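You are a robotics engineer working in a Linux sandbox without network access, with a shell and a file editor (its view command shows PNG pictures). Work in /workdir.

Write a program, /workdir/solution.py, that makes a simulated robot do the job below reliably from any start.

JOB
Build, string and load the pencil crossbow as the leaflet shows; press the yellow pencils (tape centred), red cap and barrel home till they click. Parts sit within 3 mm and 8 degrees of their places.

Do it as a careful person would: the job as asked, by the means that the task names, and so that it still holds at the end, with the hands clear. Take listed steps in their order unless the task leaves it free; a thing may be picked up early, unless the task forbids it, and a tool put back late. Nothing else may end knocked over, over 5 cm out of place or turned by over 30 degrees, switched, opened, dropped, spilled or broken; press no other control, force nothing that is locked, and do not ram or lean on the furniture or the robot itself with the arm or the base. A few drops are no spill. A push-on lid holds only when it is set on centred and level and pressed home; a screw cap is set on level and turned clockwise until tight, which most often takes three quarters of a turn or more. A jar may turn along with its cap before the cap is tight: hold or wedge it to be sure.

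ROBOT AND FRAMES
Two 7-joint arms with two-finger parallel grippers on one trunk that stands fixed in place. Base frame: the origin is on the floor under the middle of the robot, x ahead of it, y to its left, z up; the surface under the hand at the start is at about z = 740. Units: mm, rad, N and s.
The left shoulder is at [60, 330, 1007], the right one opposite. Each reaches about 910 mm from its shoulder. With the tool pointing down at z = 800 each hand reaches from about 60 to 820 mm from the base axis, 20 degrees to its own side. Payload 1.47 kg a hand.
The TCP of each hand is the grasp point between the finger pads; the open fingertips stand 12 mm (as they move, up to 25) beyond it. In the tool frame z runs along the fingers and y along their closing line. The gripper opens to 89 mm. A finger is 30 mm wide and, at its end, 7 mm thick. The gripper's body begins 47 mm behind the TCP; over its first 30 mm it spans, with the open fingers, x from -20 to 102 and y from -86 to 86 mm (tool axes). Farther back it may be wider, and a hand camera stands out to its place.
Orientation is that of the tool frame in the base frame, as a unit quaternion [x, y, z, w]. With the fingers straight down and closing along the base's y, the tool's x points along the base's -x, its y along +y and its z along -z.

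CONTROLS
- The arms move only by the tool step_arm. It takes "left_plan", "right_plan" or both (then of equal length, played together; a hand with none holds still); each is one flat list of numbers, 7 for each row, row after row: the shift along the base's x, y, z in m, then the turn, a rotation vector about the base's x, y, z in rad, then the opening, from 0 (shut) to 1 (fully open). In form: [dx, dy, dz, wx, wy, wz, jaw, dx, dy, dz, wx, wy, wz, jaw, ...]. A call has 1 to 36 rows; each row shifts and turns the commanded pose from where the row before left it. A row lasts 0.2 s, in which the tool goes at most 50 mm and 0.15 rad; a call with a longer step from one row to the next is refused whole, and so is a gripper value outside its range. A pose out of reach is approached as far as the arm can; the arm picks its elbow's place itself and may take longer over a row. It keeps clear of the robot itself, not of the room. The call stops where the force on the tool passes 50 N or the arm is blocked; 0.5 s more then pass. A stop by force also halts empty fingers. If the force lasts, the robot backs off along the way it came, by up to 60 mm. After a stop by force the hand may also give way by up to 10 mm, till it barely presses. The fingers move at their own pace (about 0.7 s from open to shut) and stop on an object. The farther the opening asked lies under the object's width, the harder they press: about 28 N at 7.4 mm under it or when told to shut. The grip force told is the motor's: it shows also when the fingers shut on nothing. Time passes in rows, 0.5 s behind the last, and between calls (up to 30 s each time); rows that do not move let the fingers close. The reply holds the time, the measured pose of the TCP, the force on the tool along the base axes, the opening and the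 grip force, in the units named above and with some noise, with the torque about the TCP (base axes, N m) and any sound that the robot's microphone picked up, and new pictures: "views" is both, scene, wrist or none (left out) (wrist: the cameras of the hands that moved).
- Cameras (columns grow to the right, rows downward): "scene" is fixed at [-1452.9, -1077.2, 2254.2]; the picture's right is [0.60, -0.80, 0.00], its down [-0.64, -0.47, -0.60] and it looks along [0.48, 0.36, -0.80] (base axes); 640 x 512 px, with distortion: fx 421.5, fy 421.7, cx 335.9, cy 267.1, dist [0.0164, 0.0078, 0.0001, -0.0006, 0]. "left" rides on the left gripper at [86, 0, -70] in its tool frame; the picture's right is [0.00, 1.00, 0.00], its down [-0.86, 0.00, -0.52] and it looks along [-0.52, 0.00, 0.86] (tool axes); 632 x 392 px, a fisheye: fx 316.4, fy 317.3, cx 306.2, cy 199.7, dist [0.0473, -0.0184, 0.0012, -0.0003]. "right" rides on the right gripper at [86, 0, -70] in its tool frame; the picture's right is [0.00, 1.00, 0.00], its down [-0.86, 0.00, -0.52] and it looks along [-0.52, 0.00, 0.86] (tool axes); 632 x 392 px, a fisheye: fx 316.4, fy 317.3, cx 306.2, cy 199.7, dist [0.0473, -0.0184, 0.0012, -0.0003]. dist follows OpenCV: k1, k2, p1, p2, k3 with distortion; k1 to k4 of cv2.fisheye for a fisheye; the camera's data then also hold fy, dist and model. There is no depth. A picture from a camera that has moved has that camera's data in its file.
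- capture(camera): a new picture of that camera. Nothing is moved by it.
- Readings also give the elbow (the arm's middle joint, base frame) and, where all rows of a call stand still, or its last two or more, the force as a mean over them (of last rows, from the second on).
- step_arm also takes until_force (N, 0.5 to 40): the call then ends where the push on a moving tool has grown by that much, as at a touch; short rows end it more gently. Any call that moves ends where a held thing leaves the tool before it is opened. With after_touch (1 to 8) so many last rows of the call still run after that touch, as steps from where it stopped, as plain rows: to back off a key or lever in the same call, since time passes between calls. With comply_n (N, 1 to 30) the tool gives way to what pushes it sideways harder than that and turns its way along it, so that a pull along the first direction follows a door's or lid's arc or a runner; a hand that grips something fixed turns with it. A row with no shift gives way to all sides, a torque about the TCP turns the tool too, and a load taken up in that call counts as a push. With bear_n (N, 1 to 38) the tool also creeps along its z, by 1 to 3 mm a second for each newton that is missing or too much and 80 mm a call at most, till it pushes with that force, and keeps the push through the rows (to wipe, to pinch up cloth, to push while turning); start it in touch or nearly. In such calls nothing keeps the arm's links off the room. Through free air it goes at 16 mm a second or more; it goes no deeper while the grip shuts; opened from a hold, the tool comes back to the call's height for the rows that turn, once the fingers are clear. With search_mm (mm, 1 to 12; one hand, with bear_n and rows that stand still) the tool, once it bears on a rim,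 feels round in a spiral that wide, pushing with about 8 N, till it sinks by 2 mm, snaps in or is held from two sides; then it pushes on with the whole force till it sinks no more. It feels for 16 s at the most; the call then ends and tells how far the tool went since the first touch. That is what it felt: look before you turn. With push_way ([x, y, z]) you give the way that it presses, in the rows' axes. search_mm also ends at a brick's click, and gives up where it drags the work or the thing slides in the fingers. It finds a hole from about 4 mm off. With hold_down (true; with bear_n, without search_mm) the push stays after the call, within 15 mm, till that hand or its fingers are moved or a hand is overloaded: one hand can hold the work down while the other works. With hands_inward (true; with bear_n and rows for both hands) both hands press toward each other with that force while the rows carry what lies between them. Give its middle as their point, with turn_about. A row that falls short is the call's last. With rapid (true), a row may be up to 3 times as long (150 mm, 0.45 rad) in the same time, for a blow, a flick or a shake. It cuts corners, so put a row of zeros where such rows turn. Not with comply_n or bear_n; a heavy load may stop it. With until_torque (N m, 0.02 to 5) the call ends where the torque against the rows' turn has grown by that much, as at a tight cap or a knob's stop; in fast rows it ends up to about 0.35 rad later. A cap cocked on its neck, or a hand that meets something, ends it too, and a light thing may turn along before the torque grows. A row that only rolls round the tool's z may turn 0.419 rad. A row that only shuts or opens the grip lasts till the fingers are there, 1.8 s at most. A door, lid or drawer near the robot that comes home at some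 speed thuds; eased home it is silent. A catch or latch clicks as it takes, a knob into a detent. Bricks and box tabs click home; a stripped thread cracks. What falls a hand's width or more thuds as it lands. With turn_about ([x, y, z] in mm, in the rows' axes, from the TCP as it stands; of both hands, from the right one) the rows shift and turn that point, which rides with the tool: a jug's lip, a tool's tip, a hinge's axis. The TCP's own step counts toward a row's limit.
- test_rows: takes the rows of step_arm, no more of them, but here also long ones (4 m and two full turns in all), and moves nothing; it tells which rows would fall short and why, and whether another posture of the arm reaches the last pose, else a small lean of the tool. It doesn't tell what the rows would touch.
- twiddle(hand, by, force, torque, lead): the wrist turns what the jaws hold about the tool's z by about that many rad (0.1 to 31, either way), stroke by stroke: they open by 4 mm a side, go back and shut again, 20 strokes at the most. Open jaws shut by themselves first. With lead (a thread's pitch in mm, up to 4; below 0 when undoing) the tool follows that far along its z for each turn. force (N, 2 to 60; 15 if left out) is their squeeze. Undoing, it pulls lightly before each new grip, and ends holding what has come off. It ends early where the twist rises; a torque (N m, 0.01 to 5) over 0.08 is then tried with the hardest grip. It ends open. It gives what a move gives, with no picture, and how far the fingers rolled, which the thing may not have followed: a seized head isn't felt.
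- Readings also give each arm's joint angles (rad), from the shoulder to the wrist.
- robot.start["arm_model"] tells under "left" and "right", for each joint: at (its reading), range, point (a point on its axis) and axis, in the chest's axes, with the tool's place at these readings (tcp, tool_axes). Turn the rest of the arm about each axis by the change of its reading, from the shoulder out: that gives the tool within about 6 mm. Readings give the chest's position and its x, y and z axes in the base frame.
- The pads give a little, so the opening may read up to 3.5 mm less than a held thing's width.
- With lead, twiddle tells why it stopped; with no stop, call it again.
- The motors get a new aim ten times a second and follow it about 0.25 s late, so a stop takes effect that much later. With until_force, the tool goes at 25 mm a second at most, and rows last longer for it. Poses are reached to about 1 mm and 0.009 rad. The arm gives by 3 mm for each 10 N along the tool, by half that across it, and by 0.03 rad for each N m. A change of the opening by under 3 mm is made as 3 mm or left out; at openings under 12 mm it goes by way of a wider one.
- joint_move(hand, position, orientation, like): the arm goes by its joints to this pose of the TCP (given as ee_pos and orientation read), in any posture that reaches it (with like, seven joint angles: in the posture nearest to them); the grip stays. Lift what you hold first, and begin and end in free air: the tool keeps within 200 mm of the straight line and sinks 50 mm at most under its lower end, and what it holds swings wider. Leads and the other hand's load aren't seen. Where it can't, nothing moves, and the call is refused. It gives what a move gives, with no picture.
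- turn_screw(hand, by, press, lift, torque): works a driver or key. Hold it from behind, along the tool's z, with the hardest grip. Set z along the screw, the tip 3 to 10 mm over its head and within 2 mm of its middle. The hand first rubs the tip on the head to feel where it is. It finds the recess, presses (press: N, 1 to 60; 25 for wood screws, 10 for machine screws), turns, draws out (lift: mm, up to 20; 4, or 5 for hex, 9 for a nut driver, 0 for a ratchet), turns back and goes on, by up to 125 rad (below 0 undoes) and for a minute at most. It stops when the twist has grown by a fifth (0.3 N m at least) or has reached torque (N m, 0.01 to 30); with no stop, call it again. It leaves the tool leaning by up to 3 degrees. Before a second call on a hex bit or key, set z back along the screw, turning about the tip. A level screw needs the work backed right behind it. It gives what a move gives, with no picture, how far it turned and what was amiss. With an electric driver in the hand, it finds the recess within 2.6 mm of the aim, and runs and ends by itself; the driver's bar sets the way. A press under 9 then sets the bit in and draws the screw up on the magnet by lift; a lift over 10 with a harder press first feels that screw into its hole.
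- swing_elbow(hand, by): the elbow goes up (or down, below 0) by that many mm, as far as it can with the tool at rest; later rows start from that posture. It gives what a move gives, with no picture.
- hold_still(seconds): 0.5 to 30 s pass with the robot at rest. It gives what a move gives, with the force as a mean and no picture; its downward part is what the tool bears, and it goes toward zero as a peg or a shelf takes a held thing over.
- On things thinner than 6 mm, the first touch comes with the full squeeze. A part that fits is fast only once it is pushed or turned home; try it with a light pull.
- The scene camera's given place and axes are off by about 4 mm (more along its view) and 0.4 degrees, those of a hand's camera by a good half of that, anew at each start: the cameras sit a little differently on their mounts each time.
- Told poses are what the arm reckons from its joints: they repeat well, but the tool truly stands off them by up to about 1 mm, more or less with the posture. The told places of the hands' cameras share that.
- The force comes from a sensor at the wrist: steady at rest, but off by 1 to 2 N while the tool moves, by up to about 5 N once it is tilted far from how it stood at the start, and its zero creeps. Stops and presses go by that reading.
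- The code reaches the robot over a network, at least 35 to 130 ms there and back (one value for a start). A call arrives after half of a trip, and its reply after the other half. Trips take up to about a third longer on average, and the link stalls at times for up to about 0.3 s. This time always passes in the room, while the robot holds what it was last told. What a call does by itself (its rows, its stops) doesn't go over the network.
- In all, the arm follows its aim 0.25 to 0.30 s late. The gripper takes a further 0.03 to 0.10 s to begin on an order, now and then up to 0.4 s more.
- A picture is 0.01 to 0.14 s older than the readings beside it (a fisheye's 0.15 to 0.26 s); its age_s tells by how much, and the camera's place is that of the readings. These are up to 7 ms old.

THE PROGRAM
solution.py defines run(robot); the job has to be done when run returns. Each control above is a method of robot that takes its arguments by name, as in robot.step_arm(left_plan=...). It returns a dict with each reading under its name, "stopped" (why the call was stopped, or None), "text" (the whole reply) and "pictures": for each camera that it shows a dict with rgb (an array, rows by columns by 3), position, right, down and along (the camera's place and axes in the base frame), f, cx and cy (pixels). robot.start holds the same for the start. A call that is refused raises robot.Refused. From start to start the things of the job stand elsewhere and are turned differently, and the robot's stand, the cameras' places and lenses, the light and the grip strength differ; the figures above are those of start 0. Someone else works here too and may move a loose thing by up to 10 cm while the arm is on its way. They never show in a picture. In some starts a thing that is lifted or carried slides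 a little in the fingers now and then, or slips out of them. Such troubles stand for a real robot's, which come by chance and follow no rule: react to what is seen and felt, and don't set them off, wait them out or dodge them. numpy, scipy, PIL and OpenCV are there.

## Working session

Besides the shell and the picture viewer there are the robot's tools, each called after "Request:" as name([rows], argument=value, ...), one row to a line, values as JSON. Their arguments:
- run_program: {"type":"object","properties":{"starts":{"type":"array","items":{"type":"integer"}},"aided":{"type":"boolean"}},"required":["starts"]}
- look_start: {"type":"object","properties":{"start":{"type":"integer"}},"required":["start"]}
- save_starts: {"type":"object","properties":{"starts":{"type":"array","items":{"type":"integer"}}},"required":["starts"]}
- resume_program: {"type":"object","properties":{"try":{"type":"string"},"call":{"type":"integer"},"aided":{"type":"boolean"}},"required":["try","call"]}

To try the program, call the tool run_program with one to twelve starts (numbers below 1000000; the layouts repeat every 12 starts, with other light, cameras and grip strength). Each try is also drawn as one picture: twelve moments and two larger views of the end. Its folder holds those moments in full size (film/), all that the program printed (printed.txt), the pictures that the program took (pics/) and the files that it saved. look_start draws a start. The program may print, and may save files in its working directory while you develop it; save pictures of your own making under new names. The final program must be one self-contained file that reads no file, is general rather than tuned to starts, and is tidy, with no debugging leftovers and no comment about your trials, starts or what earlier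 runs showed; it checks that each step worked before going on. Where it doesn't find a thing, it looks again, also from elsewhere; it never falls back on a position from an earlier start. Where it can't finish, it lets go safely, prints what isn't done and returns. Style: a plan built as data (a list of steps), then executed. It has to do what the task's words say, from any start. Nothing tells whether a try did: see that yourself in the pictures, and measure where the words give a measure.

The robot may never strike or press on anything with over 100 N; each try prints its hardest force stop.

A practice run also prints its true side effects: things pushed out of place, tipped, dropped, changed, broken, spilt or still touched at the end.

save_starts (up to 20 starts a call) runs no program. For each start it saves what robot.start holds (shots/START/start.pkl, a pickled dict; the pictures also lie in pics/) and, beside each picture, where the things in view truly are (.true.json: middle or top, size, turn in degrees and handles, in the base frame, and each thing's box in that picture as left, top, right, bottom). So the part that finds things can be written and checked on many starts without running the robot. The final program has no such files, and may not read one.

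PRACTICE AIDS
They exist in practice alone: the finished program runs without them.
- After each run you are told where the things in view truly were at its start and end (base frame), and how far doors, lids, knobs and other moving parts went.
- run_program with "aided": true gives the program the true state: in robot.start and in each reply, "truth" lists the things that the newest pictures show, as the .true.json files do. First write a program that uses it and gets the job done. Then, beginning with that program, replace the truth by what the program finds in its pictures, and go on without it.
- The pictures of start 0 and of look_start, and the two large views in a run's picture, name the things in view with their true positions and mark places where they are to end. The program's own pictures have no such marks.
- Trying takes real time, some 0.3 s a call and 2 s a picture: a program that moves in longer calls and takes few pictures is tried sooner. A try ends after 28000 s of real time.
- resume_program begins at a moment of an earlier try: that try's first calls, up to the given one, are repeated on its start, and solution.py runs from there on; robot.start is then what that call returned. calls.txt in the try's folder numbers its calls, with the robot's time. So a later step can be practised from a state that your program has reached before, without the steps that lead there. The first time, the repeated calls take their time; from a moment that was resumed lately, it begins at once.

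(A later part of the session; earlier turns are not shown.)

```bash
cd /workdir && cat src/h_*.py
```

```text
# ---------------------------------------------------------------- the crossbow as the leaflet shows it

# Each part's kind and its pose on the jig
SEATS = {
    "saddle": ("saddle", shift(0, 0, 48)),
    "first yellow pencil": ("yellow", shift(4.2, 0, 56.6) @ turn(EZ, 90)),
    "second yellow pencil": ("yellow", shift(-4.2, 0, 56.6) @ turn(EZ, 90)),
    "first green pencil": ("green", shift(-64, 4.2, 63.8)),
    "second green pencil": ("green", shift(-64, -4.2, 63.8)),
    "cap": ("cap", shift(0, 0, 62.1)),
    "right band": ("band", shift(0, -53.8, 56.6) @ turn(EZ, 90)),
    "left band": ("band", shift(0, 53.8, 56.6) @ turn(EZ, -90)),
    "peg": ("peg", shift(-141.5, 0, 63.8)),
    "barrel": ("barrel", shift(49.5, 0, 75.6)),
    "right tip": ("tip", shift(0, -79.3, 56.6) @ turn(EZ, 90)),
    "left tip": ("tip", shift(0, 79.3, 56.6) @ turn(EZ, -90)),
    "dart": ("dart", shift(89.5, 0, 75.6)),
}

# How a part slides on: along or against its x, how far from its seat it meets its guides, where and how high
# it can be rested on them to feel their height, where the hand stops, the guides' kind, and the hands that can do it
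Thread = collections.namedtuple("Thread", "sign entry rest rise stop guides hands")
THREADS = {
    "band": Thread(1, 40.8, 24, 9.56, 0, "yellow", ("right",)),
    "tip": Thread(1, 19.7, 6, 10.16, -1.5, "yellow", ("right",)),
    "peg": Thread(1, 22.7, 6, 9.56, -1.5, "green", ("left",)),
    "dart": Thread(-1, 79.7, 75, 5.4, 39, "barrel", HANDS),
}
# Where the fingertips press, on the jig, the heading of their closing line, their opening and the first force tried
Press = collections.namedtuple("Press", "point across opening force")
PRESSES = {
    "first yellow pencil": Press((0, 0, 60.8), 90, 38, 12),
    "second yellow pencil": Press((-14, 0, 60.8), 90, 38, 19),
    "cap": Press((-2, 0, 72.5), 0, 0, 27),
    "barrel": Press((32, 0, 79.6), 0, 0, 23),
}


def goal(cell, name):
    return cell.jig() @ SEATS[name][1]


def matched(part, T):
    """A part's pose, taken by that one of its symmetries which is nearest to another pose."""
    return min((part.T @ S for S in SYMMETRIES[part.kind]), key=lambda U: apart(U, T)[1])


def misplacement(part, T):
    """A part's offset from a pose in that pose's axes, and the angle between them."""
    U = matched(part, T)
    degrees = angle(U[:3, 0], T[:3, 0]) if part.kind in RODS else apart(U, T)[1]
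    return apply(inverse(T), U[:3, 3]), degrees


def in_place(part, T):
    offset, degrees = misplacement(part, T)
    return np.linalg.norm(offset * [1, 1, 0.7]) < 2.2 and degrees < (6 if part.kind in THREADS else 4)


def adopt(cell, name, part):
    """Counts a part as built in."""
    T = goal(cell, name)
    cell.loose.remove(part)
    cell.built[name] = Part(part.kind, T @ shift(*misplacement(part, T)[0][:2]))


def verify(cell, arm, name, part):
    """Looks whether a part that was let go sits in its place."""
    views = cell.inspect(arm, goal(cell, name)[:3, 3], ROD_VIEWS if part.kind in ("yellow", "green") else CHECK_VIEWS)
    part.T = goal(cell, name)
    if not cell.refit("jig", views):
        raise Failure("the jig is not where it was")
    screens, fits = cell.bodies([part]), []
    for along in (0, 4):
        seen = Part(part.kind, goal(cell, name), (3, 1, 1, 0.001 if part.kind in RODS else 0.03, 0.03, 0.03))
        align(seen, views, apply(pose(seen.T[:3, :3]), grid(2 * along, along / 2, along / 2)), screens, most=None)
        fits.append(fit([seen], views, (4, 3, 2, 1.5), screens, settle=False))
    seen = max(fits, key=lambda p: p.score)
    log("   verify", name, rel(goal(cell, name), seen.T), [round(float(p.score), 2) for p in fits], TRUTH(seen))
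    if seen.convincing():
        part.T = seen.T
    if not seen.convincing() or not in_place(seen, goal(cell, name)):
        raise Failure(f"the {name} is not in its place")
    adopt(cell, name, part)


# ---------------------------------------------------------------- working with shut fingers

def upright_hand(cell, poses_for, opening, without):
    """The handiest arm and upright tool poses that are free and in reach; poses_for gives them for a turn of the hand."""
    options = []
    for arm, flip in itertools.product(cell.arms.values(), (0, 180)):
        poses = poses_for(flip)
        if all(cell.room(arm, T, opening, 2, without=without, alone=True) > 0.5 and arm.chain.posture(T) is not None for T in poses):
            distance, degrees = apart(arm.tool(), poses[0])
            options.append((effort(arm.hand, np.array(poses))[0].max() + distance / 400 + degrees / 400, arm, poses))
    if not options:
        raise Failure("no hand can get there")
    return min(options, key=lambda option: option[0])[1:]


def shove(cell, part, T, distance):
    """Pushes a rod by its end, with the fingers' edge, to a pose from some distance along its x."""
    end = part.shape.centre[0] + np.sign(distance) * (part.shape.half[0] + 16)
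    height = fingertip(0) - (8 if part.kind == "dart" else 3)
    aside = 0 if part.kind in ("dart", "barrel") else 3 * np.sign(apply(inverse(T), cell.jig()[:3, 3])[1])
    stations = [T @ shift(end + distance + 5 * np.sign(distance), -aside, height + up) for up in (30, 0)] + [T @ shift(end, -aside, height)]
    arm, (above, start, finish) = upright_hand(cell, lambda flip: [S @ turn(EZ, flip) @ DOWN for S in stations], 0, [part])
    cell.travel(arm, above, 0)
    if not arm.move(start, mm=4, until_force=2):
        arm.settle(start)
        back = shift(*T[:3, 0] * np.sign(distance) * 4)
        if not arm.move(back @ finish, mm=2, until_force=3):
            arm.move(finish, mm=0.6, until_force=2, rest=2)
        log("   shoved", rel(finish, arm.tool()), arm.rig.reply["stopped"] and "touch", arm.force())
        arm.move(back @ arm.tool())
    arm.lift(APPROACH)
    return arm


def hold_jig(cell, worker, tools):
    """Has the other hand hold the jig down, clear of the worker in all its poses."""
    arm, options = cell.rig.other(worker), []
    in_way = [Body(shape, T) for T in tools for shape in hand_shapes(30)]
    links = worker.chain.links(worker.joints())
    for spot, lean, yaw in itertools.product(lattice((-150, -120, -75, 52), (-68, -50, 50, 68)), (0, 15, 30, 40), range(0, 360, 45)):
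        point = apply(cell.jig(), [*spot, JIG_TOP])
        away, inset = point - tools[-1][:3, 3], min(spot[0] + 165, 75 - spot[0]) + 87.5 - abs(spot[1])
        for toward in (heading(-away), arm.bearing(point))[:1 + bool(lean)]:
            R = leaning(yaw, toward, lean)
            T = shift(*point - np.r_[apply(R, [0, 0, fingertip(0)])[:2], apply(R, fingers(0).corners)[:, 2].min()]) @ R
            options.append((0.5 * effort(arm.hand, T[None])[0][0] + (250 / np.linalg.norm(away)) ** 2 + 70 / inset, T))
    best = np.inf, None
    for cost, T in sorted(options, key=lambda option: option[0]):
        if cost >= best[0]:
            break
        room = min(clearance(Body(shape, U), in_way, 60) for U in (raised(T, 30), raised(T, 70)) for shape in hand_shapes(0)[2:])
        cost += ((60 - room) / 15) ** 2
        if room > 15 and cost < best[0] and all(cell.room(arm, raised(T, up), 0, 9, alone=True) > 8 for up in (9, 25, 50)):
            postures = [arm.chain.posture(raised(T, up)) for up in (0, 110)]
            if all(joints is not None for joints in postures):
                cost += (max(190 - np.linalg.norm(arm.chain.links(postures[0])[:, None] - links, axis=2).min(), 0) / 25) ** 2
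                best = min(best, (cost, T), key=lambda option: option[0])
    T = best[1]
    if T is None:
        raise Failure("there is no room to hold the jig")
    log("   hold", round(best[0], 1), apply(inverse(cell.jig()) @ T, [0, 0, 24.6]), stance(T))
    cell.holder = arm
    cell.travel(arm, raised(T, 30), 0)
    arm.move(raised(T, 5), mm=5, until_force=3)
    if not arm.move(raised(T, -5), mm=1, until_force=3):
        raise Failure("the holding hand did not find the jig")
    arm.play(arm.still(8), bear_n=20, hold_down=True, push_way=[0, 0, -1])
    log("   held", rel(T, arm.tool()), arm.force())


def free_jig(cell):
    arm = cell.holder
    if arm:
        arm.lift(45)
        cell.park(arm)
        cell.holder = None


# ---------------------------------------------------------------- the steps

def lay(cell, name):
    """Lays a part into its seat from above."""
    kind = SEATS[name][0]
    part = cell.locate(kind, HANDS, goal(cell, name)[:3, 3])
    offset, degrees = misplacement(part, goal(cell, name))
    if in_place(part, goal(cell, name)):
        return adopt(cell, name, part)
    if kind in RODS and np.linalg.norm(offset[1:]) < 2 and degrees < 2.5 and abs(offset[0]) < 30 and cell.attempt < 4:
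        return verify(cell, shove(cell, part, goal(cell, name), offset[0]), name, part)
    choice = fetch(cell, part, Seat([goal(cell, name)], HANDS, 11 * (kind in RODS), 0))
    arm = choice.arm
    cell.travel(arm, holding(arm, raised(goal(cell, name), max(choice.drop + 12, 18))))
    sight_load(cell, arm)
    T = raised(goal(cell, name), choice.drop)
    if cell.room(arm, raised(holding(arm, T), 3), arm.width) < 0 or not arm.reaches([holding(arm, T)]):
        raise Failure(f"the {name} has slid too far in the fingers")
    cell.clicks = cell.rig.clicks
    lower(cell, arm, T)
    verify(cell, arm, name, let_go(cell, arm))


def press(cell, name):
    """Presses a part home with the fingertips until it clicks."""
    point, across, opening, force = PRESSES[name]
    top = cell.jig() @ shift(*point) @ shift(z=fingertip(opening))
    arm, (above, near) = upright_hand(cell, lambda flip: [raised(top, up) @ turn(EZ, across + 90 + flip) @ DOWN for up in (22, 4)], opening, [])
    if cell.rig.clicks == cell.clicks:
        cell.travel(arm, above, opening)
        arm.move(near, mm=5, until_force=3)
        arm.settle(near)
        arm.move(raised(near, -9), mm=1, until_force=3)
        touch = arm.tool()
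        for push in np.minimum(force + np.array([0, 7, 14]), 38):
            arm.move(raised(touch, -26), mm=0.8, until_force=float(push))
            log("   pressed", push, rel(raised(near, -4), arm.tool()), arm.force(), cell.rig.clicks - cell.clicks)
            if cell.rig.clicks > cell.clicks:
                break
        arm.lift(APPROACH)
    part = cell.built.pop(name)
    cell.loose.append(part)
    try:
        verify(cell, arm, name, part)
    except Failure:
        adopt(cell, name, part)
        raise
    if cell.rig.clicks == cell.clicks:
        raise Failure(f"the {name} did not click")


def out_from(T, thread, distance, up=0.0):
    """The pose of a part that is still some way from its seat on its guides."""
    return raised(T @ shift(-thread.sign * distance), up)


def on_guides(cell, name, thread, view, screens):
    """A part's seat, moved sideways and turned onto the rods that guide it as the view shows them."""
    known = [part for part in cell.built.values() if part.kind == thread.guides]
    guides = [Part(part.kind, part.T, (1, 0.4, 0.02, 1e-4, 1e-4, 0.004)) for part in known]
    fit(guides, [view], (3, 2, 1.5), cell.bodies(known) + screens, settle=False)
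    local = np.array([inverse(goal(cell, name)) @ guide.T for guide in guides])
    slopes = local[:, 1, 0] / local[:, 0, 0]
    aside = np.mean(local[:, 1, 3] - slopes * local[:, 0, 3])
    log("   guides", round(aside, 2), np.degrees(slopes), [round(float(g.score), 2) for g in guides])
    return goal(cell, name) @ shift(y=aside) @ turn(EZ, np.degrees(slopes.mean()))


def slide(cell, arm, T, thread):
    """Pushes the load along its guides step by step, giving way sideways. Gives how far it stays from its seat."""
    rest, axes = arm.feel(), T[:3, :3] * [thread.sign, 1, 1]
    for _ in range(60):
        cell.check_load(arm)
        short = (T - arm.tool() @ arm.load.T)[:3, 3] @ axes[:, 0]
        force = (arm.force() - rest) @ axes
        log("      slide", rel(T, arm.tool() @ arm.load.T), "F", force, "M", arm.read("ft_torque") @ axes)
        entering = short > thread.entry - 4
        if short < thread.stop + 0.3 or -force[0] > (2.5 if thread.sign < 0 else 5 if entering or short < 1.5 else 9):
            break
        step = 1.0 if entering or short < 2.5 else min(4, 1 + (thread.entry - short) / 6, short - 1.6)
        give = np.where(np.abs(force[1:]) > 0.4, force[1:] * [0.12, 0.2], 0)
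        arm.play([arm.row(np.r_[axes @ [min(step, short - thread.stop), *give], 0, 0, 0])] + arm.still(3))
    return short


def finish_slide(cell, arm, name, thread):
    """Makes up for what the jig has given way."""
    if thread.sign > 0 and cell.refit("jig", [arm.look()], [arm.load], reach=6):
        T = goal(cell, name)
        if (T - arm.tool() @ arm.load.T)[:3, 3] @ T[:3, 0] > 0.8:
            slide(cell, arm, T, thread)


def enter(cell, arm, name, thread):
    """Feels the guides' height with the load, then slides it onto them."""
    view = sight_load(cell, arm)
    T = on_guides(cell, name, thread, view, [arm.load])
    resting = out_from(T, thread, thread.rest, thread.rise)
    if min(cell.room(arm, holding(arm, U), arm.width) for U in (resting, out_from(T, thread, thread.stop))) < -0.5:
        raise Failure(f"the {name} has slid too far in the fingers")
    arm.settle(holding(arm, raised(resting, 4)))
    touched = arm.move(holding(arm, raised(resting, -5)), mm=0.5, until_force=1 if thread.sign < 0 else 1.5)
    cell.check_load(arm)
    felt = (resting - arm.tool() @ arm.load.T)[2, 3]
    log("   touch", rel(resting, arm.tool() @ arm.load.T), bool(touched))
    if not touched:
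        raise Failure(f"the {name} did not meet its guides")
    arm.load.T = arm.load.T @ shift(z=felt)
    arm.lift(3)
    arm.move(holding(arm, out_from(T, thread, thread.entry + 4, thread.rise + 3)), mm=8)
    for aside, up in ((0, 0), (0, 0.7), (0, -0.7), (0.8, 0), (-0.8, 0), (0, 1.4), (0, -1.4), (1.5, 0), (-1.5, 0)):
        start = holding(arm, out_from(T, thread, thread.entry + 3, up) @ shift(y=aside))
        arm.move(start, mm=6, until_force=4)
        arm.settle(start, 0.15)
        if slide(cell, arm, T, thread) < thread.entry - 5:
            return finish_slide(cell, arm, name, thread)
        log("   jammed", aside, up)
        arm.move(shift(*-5 * thread.sign * T[:3, 0]) @ arm.tool(), mm=3)
    arm.lift(APPROACH)
    raise Failure(f"the {name} does not go on")


def engaged(part, T, thread):
    offset, degrees = misplacement(part, T)
    return np.linalg.norm(offset[1:]) < 5 and degrees < 25 and -15 < -thread.sign * offset[0] < thread.entry


def stations(cell, name):
    """The poses of a part resting on its guides, before their ends, and where the hand leaves it."""
    thread = THREADS[SEATS[name][0]]
    return [out_from(goal(cell, name), thread, *at) for at in ((thread.rest, thread.rise), (thread.entry + 4, 0), (max(thread.stop, 0), 0))]


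def mount(cell, name, part, bring):
    """Takes a loose part, has it brought to the jig, and slides it onto its guides. Gives the arm that did it, and the part."""
    thread, poses = THREADS[part.kind], stations(cell, name)
    arm = fetch(cell, part, Seat(poses, thread.hands, 0, 0)).arm
    bring(arm, raised(poses[0], 9))
    if thread.sign > 0:
        hold_jig(cell, arm, [holding(arm, T) for T in [raised(poses[2], APPROACH)] + poses[1:]])
    enter(cell, arm, name, thread)
    part = let_go(cell, arm)
    free_jig(cell)
    return arm, part


def grip_on_guides(cell, name, part):
    """Grips a sleeve where it sits on its pencils, and has the jig held."""
    thread, T = THREADS[part.kind], goal(cell, name)
    part.T = out_from(T, thread, -misplacement(part, T)[0][0])
    poses = [part.T] + stations(cell, name)[1:]
    choice = choose(cell, part, [Seat(poses, thread.hands, 0, 0)], grips(part.kind, True), [np.eye(4)])
    if choice is None:
        raise Failure(f"the {name} can't be gripped where it sits")
    pick(cell, choice, lift=0)
    try:
        hold_jig(cell, choice.arm, [U @ choice.grip.tool for U in [raised(T, APPROACH)] + poses])
    except Failure:
        let_go(cell, choice.arm)
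        raise
    return choice.arm


def seated(cell, name, part):
    """Whether a sleeve is on its pencils. If so, it is slid into its place and counted as built in."""
    T, thread = goal(cell, name), THREADS[part.kind]
    if in_place(part, T):
        adopt(cell, name, part)
    elif engaged(part, T, thread):
        short = misplacement(part, T)[0][0] < 0
        arm = grip_on_guides(cell, name, part)
        slide(cell, arm, T, thread) if short else arm.move(holding(arm, T), mm=1, until_force=8)
        part = let_go(cell, arm)
        free_jig(cell)
        verify(cell, arm, name, part)
    return name in cell.built


def thread_on(cell, name):
    """Slides a band or the peg onto its pair of pencils while the other hand holds the jig."""
    kind = SEATS[name][0]
    part = cell.locate(kind, THREADS[kind].hands, goal(cell, name)[:3, 3])
    if not seated(cell, name, part):
        arm, part = mount(cell, name, part, lambda arm, T: cell.travel(arm, holding(arm, T)))
        verify(cell, arm, name, part)


def ready(cell, part, way):
    """Whether a tip stands where it was left, with its string leaving it that way."""
    left_there = cell.combed is not None and np.linalg.norm(part.middle() - cell.combed) < 15
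    return left_there and upright(part) and abs(wrap(string_way(part, twin(cell, part)) - way)) < 28


def straighten(cell, name):
    """Gets a tip to stand with its string running straight from its shut end. Gives that tip, or one that is on the bow."""
    for _ in range(4):
        part = cell.locate("tip", HANDS, goal(cell, name)[:3, 3] if cell.combed is None else cell.combed)
        if engaged(part, goal(cell, name), THREADS["tip"]):
            return part
        other = cell.locate("tip", HANDS, part.middle(), besides=part)
        if ready(cell, part, 172):
            return part
        comb(cell, take_anyhow(cell, [part, other]))
    raise Failure("the tips did not come to stand with their string straight")


def first_tip(cell, name):
    """Slides one tip onto the bow, and leaves the other standing on the jig."""
    def bring(arm, T):
        stand_twin(cell, arm, T, apply(cell.jig(), LANDING))
        carry_slowly(cell, arm, [pose(T[:3, :3], apply(cell.jig(), [-40, -95, 125])), T])

    part, cell.combed = straighten(cell, name), None
    if not seated(cell, name, part):
        arm, part = mount(cell, name, part, bring)
        verify(cell, arm, name, part)


def take_off(cell, name):
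    """Draws a tip off the bow again."""
    part = cell.built.pop(name)
    cell.loose.append(part)
    arm = grip_on_guides(cell, name, part)
    arm.move(holding(arm, stations(cell, name)[1]), mm=2, until_force=15)
    arm.lift(APPROACH, until_force=6)
    free_jig(cell)
    cell.combed = None
    empty_hands(cell)


def second_tip(cell, name):
    """Turns the waiting tip to face the first, and slides it onto the bow. Where it has fallen, the stringing begins anew."""
    for _ in range(4):
        if "right tip" not in cell.built:
            first_tip(cell, "right tip")
        part = cell.locate("tip", HANDS, goal(cell, name)[:3, 3])
        if seated(cell, name, part):
            return
        if ready(cell, part, 0):
            cell.combed = None
            arm, part = mount(cell, name, part, lambda arm, T: lead(cell, arm, (97,), 22, T))
            return verify(cell, arm, name, part)
        arm = upright(part) and take_by_pin(cell, part, twin(cell, part))
        set_waiting(cell, arm) if arm else take_off(cell, "right tip")
    raise Failure("the second tip did not come to face the first")


def load(cell, name):
    """Slides the dart's shaft into the barrel, and pushes its head home."""
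    thread = THREADS["dart"]
    part = cell.locate("dart", HANDS, goal(cell, name)[:3, 3])
    if not engaged(part, goal(cell, name), thread):
        part = mount(cell, name, part, lambda arm, T: cell.travel(arm, holding(arm, T)))[1]
    distance = max(misplacement(part, goal(cell, name))[0][0], 1)
    verify(cell, shove(cell, part, goal(cell, name), distance), name, part)


def confirm(cell, name):
    """Looks at a part once more, and puts it right if later work has moved it."""
    if name not in cell.built:
        return {"right tip": first_tip, "left tip": second_tip}.get(name, thread_on)(cell, name)
    part = cell.built.pop(name)
    cell.loose.append(part)
    verify(cell, cell.handiest(part.middle(), ("right",)), name, part)


PLAN = [
    (lay, "saddle"),
    (lay, "first yellow pencil"), (press, "first yellow pencil"),
    (lay, "second yellow pencil"), (press, "second yellow pencil"),
    (lay, "first green pencil"), (lay, "second green pencil"),
    (lay, "cap"), (press, "cap"),
    (thread_on, "right band"), (thread_on, "left band"),
    (thread_on, "peg"),
    (straighten, "right tip"),
    (lay, "barrel"), (press, "barrel"),
    (first_tip, "right tip"), (second_tip, "left tip"),
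    (load, "dart"),
    (confirm, "right band"), (confirm, "left band"), (confirm, "right tip"), (confirm, "left tip"), (confirm, "peg"),
]
ATTEMPTS = 7


# ---------------------------------------------------------------- carrying out the plan

def put_away(cell, arm):
    """Sets the load down where it can be taken again."""
    if arm.load.kind == "tip":
        return comb(cell, arm) if twin(cell, arm.load) in cell.loose else set_waiting(cell, arm)
    R = arm.tool() @ arm.load.T
    poses = [resting_on(arm.load.kind, turn(EZ, yaw) @ R, place) for place in free_places(cell, arm.load)
             for yaw in (0, 45, -45, 90, -90, 135, -135, 180)]
    poses = [T for T in poses if arm.chain.posture(holding(arm, T)) is not None] or poses
    set_down(cell, arm, max(poses, key=lambda T: round(cell.room(arm, holding(arm, raised(T, 6)), arm.width + RELEASE, 5, arm.load))))


def empty_hands(cell):
    """Lets go of the jig, and sets down what a hand still holds: at worst, on whatever is under it."""
    free_jig(cell)
    for arm in cell.arms.values():
        try:
            cell.check_load(arm)
            if arm.load:
                arm.lift(25, until_force=6)
                put_away(cell, arm)
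        except Failure:
            if arm.load:
                arm.move(raised(arm.tool(), TABLE + fingertip(arm.width) - arm.tool()[2, 3]), mm=4, until_force=2)
                let_go(cell, arm)


def perform(cell, action, name):
    """Tries a step until it has worked. Gives the last trouble if it never did."""
    trouble = None
    for cell.attempt in range(ATTEMPTS):
        try:
            log("STEP", action.__name__, name, cell.attempt, cell.rig.reply["clock"])
            empty_hands(cell)
            if not cell.surveys or cell.attempt in (3, 5) or "jig" in str(trouble):
                cell.survey()
            action(cell, name)
            return None
        except (Failure, cell.rig.robot.Refused) as failure:
            log("FAILURE", failure, WHERE())
            trouble = failure
    return trouble


def stand_back(cell):
    for finish in (empty_hands, lambda c: c.park(c.arms["left"]), lambda c: c.park(c.arms["right"])):
        try:
            finish(cell)
        except (Failure, cell.rig.robot.Refused) as failure:
            print("While standing back:", failure)


def run(robot):
    cell = Cell(robot, [kind for kind, _ in SEATS.values()])
    for number, (action, name) in enumerate(PLAN):
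        trouble = perform(cell, action, name)
        if trouble:
            print(f"Stopped because {trouble}. Not done:", "; ".join(f"{a.__name__} {n}" for a, n in PLAN[number:]))
            break
    else:
        print("The crossbow is built, strung and loaded.")
    stand_back(cell)
```

```bash
cd /workdir && cat hx.py dev.py lg.sh ed.py sl.py; cat resume.txt; ls runs runs/023_start18 | head -80
```

```text
import pickle, time, os, sys, traceback
np.set_printoptions(suppress=True,precision=2,linewidth=170)
NAMES={'saddle':'cross saddle','cap':'cross cap','tip':'string tip','band':'wound band','peg':'banded clothes peg','yellow':'taped pencil','green':'stock pencil','barrel':'short barrel','dart':'eraser-tipped dart'}
_H={}
def log(*a):
    if 'f' not in _H: _H['f']=open('log.txt','a')
    r=_H.get('robot'); print(f"{r.n:4d}" if r else '',*a,file=_H['f'],flush=True)
    if a and a[0]=='FAILURE': print(r.n,*a)
def rel(A,B):
    d=twist_between(np.eye(4),inverse(A)@B); return np.r_[d[:3],np.degrees(d[3:])]
def TRUTH(part):
    r=_H.get('robot'); ts=[t for t in (r.lasttruth if r else []) if NAMES[part.kind] in t['name']]
    if not ts: return ''
    t=min(ts,key=lambda t:np.linalg.norm(np.array(t['centre'])-part.middle()))
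    return f"ERR {part.middle()-t['centre']} true yaw {t.get('yaw')} tilt {t.get('tilt')}"
def DESCRIBE(c):
    if c is None: return None
    U=c.T@c.grip.tool; V=c.seat.poses[-1]@c.grip.tool
    return f"{c.arm.hand} cost {c.cost:.2f} w {c.grip.width} open {c.opening} drop {c.drop} tip {apply(c.grip.tool,[0,0,fingertip(c.grip.width)])} lean {angle(U[:3,2],-EZ):.0f}>{angle(V[:3,2],-EZ):.0f} yaw {stance(U)[6]:.0f}>{stance(V)[6]:.0f} seatcost {c.seat.cost:.1f}"
def WHERE():
    return '>'.join(f.name for f in traceback.extract_tb(sys.exc_info()[2])[1:])
class Proxy:
    def __init__(s,r,n=0): s.r=r; s.n=n; s.start=r.start; s.Refused=r.Refused; s.lasttruth=[]; s.note(r.start); s.times=collections.Counter(); s.clock=r.start['clock']
    def note(s,rep):
        if rep.get('truth'): s.lasttruth=rep['truth']
    def __getattr__(s,k):
        f=getattr(s.r,k)
        def g(**kw):
            s.n+=1; rep=f(**kw); s.note(rep)
            if k!='capture' and k!='test_rows':
                extra={a:b for a,b in rep.items() if not a.startswith(('left_','right_','chest','stopped in','stops so')) and 'joints allow' not in a and a not in('text','pictures','truth','clock') and b is not None}
                if 'by as much' in extra.get('stopped',''): del extra['stopped']
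                if extra: log('   #',rep['clock'],str(extra)[:300])
            if k=='test_rows' and 'every row' not in rep['text']: log('   #',rep['text'][:200])
            return rep
        return g
_look=Arm.look
def look(self):
    v=_look(self); n=_H['robot'].n; tag=sys._getframe(1).f_code.co_name
    if tag=='inspect': tag=sys._getframe(2).f_code.co_name
    pickle.dump(dict(hand=v.hand,told=v.mount.told,merr=v.mount.error,wood=v.mount.wood,rgb=v.rgb,focal=v.focal,middle=v.middle,dist=v.dist,reading=v.reading,error=v.error,opening=v.opening,truth=_H['robot'].lasttruth,
        bodies=[(b.kind,b.T) for b in _H['cell'].bodies()],load=self.load and (self.load.kind,self.load.T)),open(f'k_{n:04d}_{tag.replace("_","")}.pkl','wb'))
    return v
Arm.look=look
class _P(pickle.Pickler):
    def persistent_id(s,o):
        if isinstance(o,Shape): return ('shape',[k for k,v in SHAPES.items() if v is o][0])
        if isinstance(o,Proxy): return ('robot',0)
        if o is _Cell: return ('class','_Cell')
        if isinstance(o,type) and globals().get(o.__name__) is o: return ('class',o.__name__)
        if o is _H['cell'].rig.reply: return ('reply',0)
class _U(pickle.Unpickler):
    def persistent_load(s,p):
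        return SHAPES[p[1]] if p[0]=='shape' else _H['robot'] if p[0]=='robot' else _H['robot'].start if p[0]=='reply' else globals()[p[1]]
_perform=perform
def perform(cell,action,name):
    k=PLAN.index((action,name)); r=_H['robot']
    if k<_H['first']: return None
    if k>=STOP_AT or r.n>MAX_CALLS: return 'dev stop'
    if k>_H['first']:
        _P(open(f'cp_{k:02d}.pkl','wb')).dump((cell,r.n,k,{h:cell.rig.reply[h] for h in cell.rig.reply if h not in('pictures',)})); log('CHECKPOINT',k,'cpu',round(time.process_time()))
    global ATTEMPTS
    ATTEMPTS=3 if 'tip' in name or action is confirm else 4
    if action is confirm and name not in cell.built: return None
    t=_perform(cell,action,name)
    if t and 'tip' in name: log('GAVE UP',name); print('GAVE UP',name); return None
    return t
_Cell=Cell; _run=run
def run(robot):
    global Cell
    r=_H['robot']=Proxy(robot); _H['first']=0
    if robot.start['clock']>1:
        cell,r.n,_H['first'],reply=_U(open(open('/workdir/resume.txt').read().strip(),'rb')).load()
        cell.rig.reply=dict(reply,**robot.start)
    else: cell=_Cell(r,[kind for kind,_ in SEATS.values()])
    _H['cell']=cell; Cell=lambda *a:cell
    try: _run(r)
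    except Exception:
        log(traceback.format_exc()); print(traceback.format_exc()[-700:])
    log('END',cell.rig.reply['clock'],'cpu',round(time.process_time())); print('calls',r.n,'cpu',round(time.process_time()))
import sys,glob,os,pickle,json,inspect,time
import numpy as np
np.set_printoptions(suppress=True,precision=2,linewidth=170)
for _f in sorted(glob.glob('/workdir/src/*.py')):
    exec(compile(open(_f).read(),_f,'exec'),globals())
from scipy.optimize import least_squares
def ld(f): return np.load(f,allow_pickle=True).item()
def defaults(f): return {k:v.default for k,v in inspect.signature(f).parameters.items()}
def crop(view,P,half,size=400,bodies=(),gain=1.15,label=None,fing=True):
    P=np.array(P,float); C=view.camera(); o=C[:3,3]; z=P-o; D=np.linalg.norm(z); z/=D
    x=-C[:3,0]; x=unit(x-z*(x@z)); y=np.cross(z,x)
    g=(np.arange(size)-(size-1)/2)/(size/2)*half
    u,v=np.meshgrid(g,g); m=view.project(P+u[...,None]*x+v[...,None]*y).astype(np.float32)
    im=cv2.remap(np.ascontiguousarray(view.rgb[:,:,::-1]),m[...,0],m[...,1],cv2.INTER_CUBIC)
    im=np.clip(255*(im/255.)**0.8*gain,0,255).astype(np.uint8)
    others=list(bodies)+([Body(fingers(view.opening),np.eye(4),hand=view.hand)] if fing else [])
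    for k,b in enumerate(bodies):
        if b.seen_at(view) is None: continue
        idx,_=visible_edges(view,b,others); d=apply(b.seen_at(view),b.shape.points[idx])-o; d=d*(D/(d@z))[:,None]
        for p in np.stack([d@x,d@y],-1)/half*(size/2)+(size-1)/2:
            if abs(p).max()<5000: cv2.circle(im,(int(p[0]*4),int(p[1]*4)),4,[(255,255,0),(255,0,255),(0,255,255),(0,255,0)][k%4],-1,cv2.LINE_AA,2)
    if label is not None: cv2.putText(im,str(label),(5,18),0,0.55,(0,0,255),2)
    return im
def sheet(ims,cols,name='/workdir/v/a.png'):
    ims=list(ims)
    while len(ims)%cols: ims=ims+[np.zeros_like(ims[0])]
    cv2.imwrite(name,np.vstack([np.hstack(ims[i:i+cols]) for i in range(0,len(ims),cols)]))
def fitdims(fn,par,free,groups,reaches=(3,2,1.5),spacing=1,screens=(),wprior=0.3):
    """groups: list of (body, views); the body's shape is replaced"""
    par=dict(par)
    for reach in reaches:
        sh=Shape(fn(**par),spacing); obs=[]
        for b,vs in groups:
            b.shape=sh
            for v in vs:
                m=measure(v,b,[b]+list(screens)+list(getattr(b,'screens',[])),reach)
                if m: obs.append((groups.index((b,vs)),v,sh.source[m[0]],m[1],m[2],m[4]*m[5]))
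        G=len(groups); N=len(obs)
        def res(x):
            p=dict(par); p.update(zip(free,x[6*G+3*N:])); V=np.vstack(fn(**p)); out=[]
            for i,(gi,v,s,u,n,q) in enumerate(obs):
                b=groups[gi][0]; T=b.seen_at(v)@nudged(np.eye(4),x[6*gi:6*gi+6]*[1,1,1,.03,.03,.03]*(b.spread is not None))
                a,c=V[s[:,0].astype(int)],V[s[:,1].astype(int)]
                out.append(((v.project(apply(T,a+(c-a)*s[:,2:])+x[6*G+3*i:6*G+3*i+3]*(b.hand is None))-u)*n).sum(1)*np.sqrt(q))
            return np.r_[np.concatenate(out),x[:6*G]*.05,x[6*G:6*G+3*N]*2,wprior*(x[6*G+3*N:]-x0[6*G+3*N:])]
        x0=np.r_[np.zeros(6*G+3*N),[par[k] for k in free]]
        r=least_squares(res,x0,loss='cauchy',f_scale=max(.4,reach/5),max_nfev=10); x=r.x
        for gi,(b,vs) in enumerate(groups): b.T=b.T@nudged(np.eye(4),x[6*gi:6*gi+6]*[1,1,1,.03,.03,.03]*(b.spread is not None))
        par.update(zip(free,x[6*G+3*N:]))
    print(fn.__name__,'med',np.median(np.abs(r.fun)).round(3),{k:round(float(v),2) for k,v in par.items()})
    for b,vs in groups: b.shape=Shape(fn(**par),spacing)
    return par
def loadk(f,mounts=None):
    d=pickle.load(open(f,'rb')); v=View.__new__(View)
    mounts={} if mounts is None else mounts
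    if d['hand'] not in mounts:
        m=Mount.__new__(Mount); m.told=d['told']; m.error=d['merr'].copy(); m.wood=d.get('wood',np.array([.03,-.25])); mounts[d['hand']]=m
    v.mount=mounts[d['hand']]
    for k in ('hand','rgb','focal','middle','dist','reading','error','opening'): setattr(v,k,d[k])
    v.smooth=cv2.GaussianBlur(255*(v.rgb.astype(np.float32)/255)**1.6,(0,0),0.7); v.size=np.array(v.rgb.shape[1::-1]); v.maps={}; v.raw=d; v.tag=f[:-4].split('_')[-1]; v.file=f
    return v
def loadrun(d,pat='*'):
    m={}; return [loadk(f,m) for f in sorted(glob.glob(f'/workdir/runs/{d}/k_*_{pat}.pkl'))]
def truth(s):
    th={}
    for f in glob.glob(f'/workdir/shots/{s%12}/pics/*.true.json'):
        for t in json.load(open(f))['things']: th[(t['name'],tuple(t['centre']))]=t
    return list(th.values())
def load008(s):
    vs=loadrun(f'008_start{s}')
    for h in HANDS: learn_wood([v for v in vs if v.hand==h and v.tag=='survey'])
    return vs
def tpose(t): return shift(*t['centre'])@turn(EZ,t['yaw'] or 0)
NAMES={'saddle':'cross saddle','cap':'cross cap','tip':'string tip','band':'wound band','peg':'banded clothes peg','yellow':'taped pencil','green':'stock pencil','barrel':'short barrel','dart':'eraser-tipped dart'}
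def loadcal(s):
    al=load008(s); c=pickle.load(open(f'/workdir/v/cal{s}.pkl','rb'))
    for v in al: v.mount.error=c['err'][v.hand]
    return al,[Body(SHAPES[k],T) for k,T in zip(('jig','rack','tray','leaflet'),c['T'])]
def rel(A,B):
    d=twist_between(np.eye(4),inverse(A)@B); return np.r_[d[:3],np.degrees(d[3:])]
def log(*a): print(*a) if VERB else None
VERB=0
def K(run,n):
    f=glob.glob(f'/workdir/runs/{run}/k_{n:04d}_*.pkl')[0]; v=loadk(f); v.bodies=[Part(k,T) for k,T in v.raw['bodies']]; v.load=v.raw['load'] and Part(*v.raw['load'],hand=v.hand); return v
def full(v,bodies=(),scale=1):
    im=np.clip(255*(np.ascontiguousarray(v.rgb[:,:,::-1])/255.)**0.8*1.15,0,255).astype(np.uint8); im=cv2.resize(im,None,fx=scale,fy=scale,interpolation=cv2.INTER_CUBIC)
    others=list(bodies)+[Body(fingers(v.opening),np.eye(4),hand=v.hand)]
    for k,b in enumerate(bodies):
        idx,_=visible_edges(v,b,others)
        for p in (v.project(apply(b.seen_at(v),b.shape.points[idx]))+.5)*scale-.5: cv2.circle(im,(int(p[0]*4),int(p[1]*4)),2,[(255,255,0),(255,0,255),(0,255,255),(0,255,0)][k%4],-1,cv2.LINE_AA,2)
    return im
def held(v,half=30,size=330,over=True):
    return crop(v,apply(v.tool(),[0,0,fingertip(v.opening)-5]),half,size,[v.load] if over and v.load else [])
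#!/bin/bash
# lg.sh run_start [from [to]] : condensed log
awk -v a=${2:-0} -v b=${3:-99999} '($1+0>=a && $1+0<=b) || $1!~/^[0-9]+$/' /workdir/runs/$1/log.txt | grep -v -E "${SKIP:- sight | fit | refit | moved | slide |CHECKPOINT}" | sed -E 's/ +/ /g; s/\[ /[/g; s/ \]/]/g' | cut -c1-${W:-190}
def sub(f,a,b,n=1):
    import glob
    f=glob.glob(f'/workdir/src/{f}*.py')[0]; s=open(f).read()
    assert s.count(a)>=1,(f,a)
    assert n==0 or s.count(a)==n,(f,a,s.count(a))
    open(f,'w').write(s.replace(a,b))
def block(f,start,end,new):
    import glob
    f=glob.glob(f'/workdir/src/{f}*.py')[0]; s=open(f).read()
    i=s.index(start); j=s.index(end,i+1) if end else len(s)
    open(f,'w').write(s[:i]+new+s[j:])
import sys,re,numpy as np
for r in sys.argv[1:]:
    cur=[];name=''
    for l in open(f'/workdir/runs/{r}/log.txt'):
        if 'STEP' in l: name=' '.join(l.split()[3:5])
        if '    hold ' in l: hold=re.findall(r'\[([^\]]*)\]',l)[0].split()[:2]
        if ' slide ' in l:
            a,b=[np.array(x.split(),float) for x in re.findall(r'\[([^\]]*)\]',l)]; cur.append(np.r_[a,b])
        elif cur and ('moved jig' in l or 'jammed' in l):
            c=np.array(cur); cur=[]
            if 'jammed' in l: print(r,name,'jam',c[-1].round(1)); continue
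            print(r,name,hold,' '.join(f"{x[0]:.0f}:{-x[6]:.1f}/{x[7]:.1f}/{x[8]:.1f}" for x in c[4::2]),'| y',c[0,1],c[-1,1],'jig',re.findall(r'\[([^\]]*)\]',l)[0].split()[0:6:1][:2],l.split()[-1])
/workdir/runs/020_start0/cp_14.pkl
runs:
002_start0
003_start0
004_start0
005_start0
007_start0
008_start0
008_start1
008_start10
008_start11
008_start2
008_start3
008_start4
008_start5
008_start6
008_start7
008_start8
008_start9
009_start3
010_start0
011_start0
012_start0
013_start0
014_start0
015_start0
016_start0
017_start0
018_start0
019_start0
020_start0
020_start3
020_start6
021_start0
022_start0
023_start12
023_start13
023_start14
023_start15
023_start16
023_start17
023_start18
023_start19
023_start20
023_start21
023_start22
023_start23

runs/023_start18:
calls.txt
cp_01.pkl
cp_02.pkl
cp_03.pkl
cp_04.pkl
cp_05.pkl
cp_06.pkl
cp_07.pkl
cp_08.pkl
cp_09.pkl
cp_10.pkl
cp_11.pkl
cp_12.pkl
cp_13.pkl
cp_14.pkl
cp_15.pkl
cp_16.pkl
cp_17.pkl
film
film.png
k_0007_survey.pkl
k_0010_survey.pkl
k_0014_survey.pkl
k_0017_survey.pkl
k_0024_survey.pkl
k_0027_survey.pkl
k_0030_survey.pkl
k_0033_survey.pkl
k_0036_calibrate.pkl
k_0039_calibrate.pkl
k_0043_calibrate.pkl
k_0048_calibrate.pkl
```

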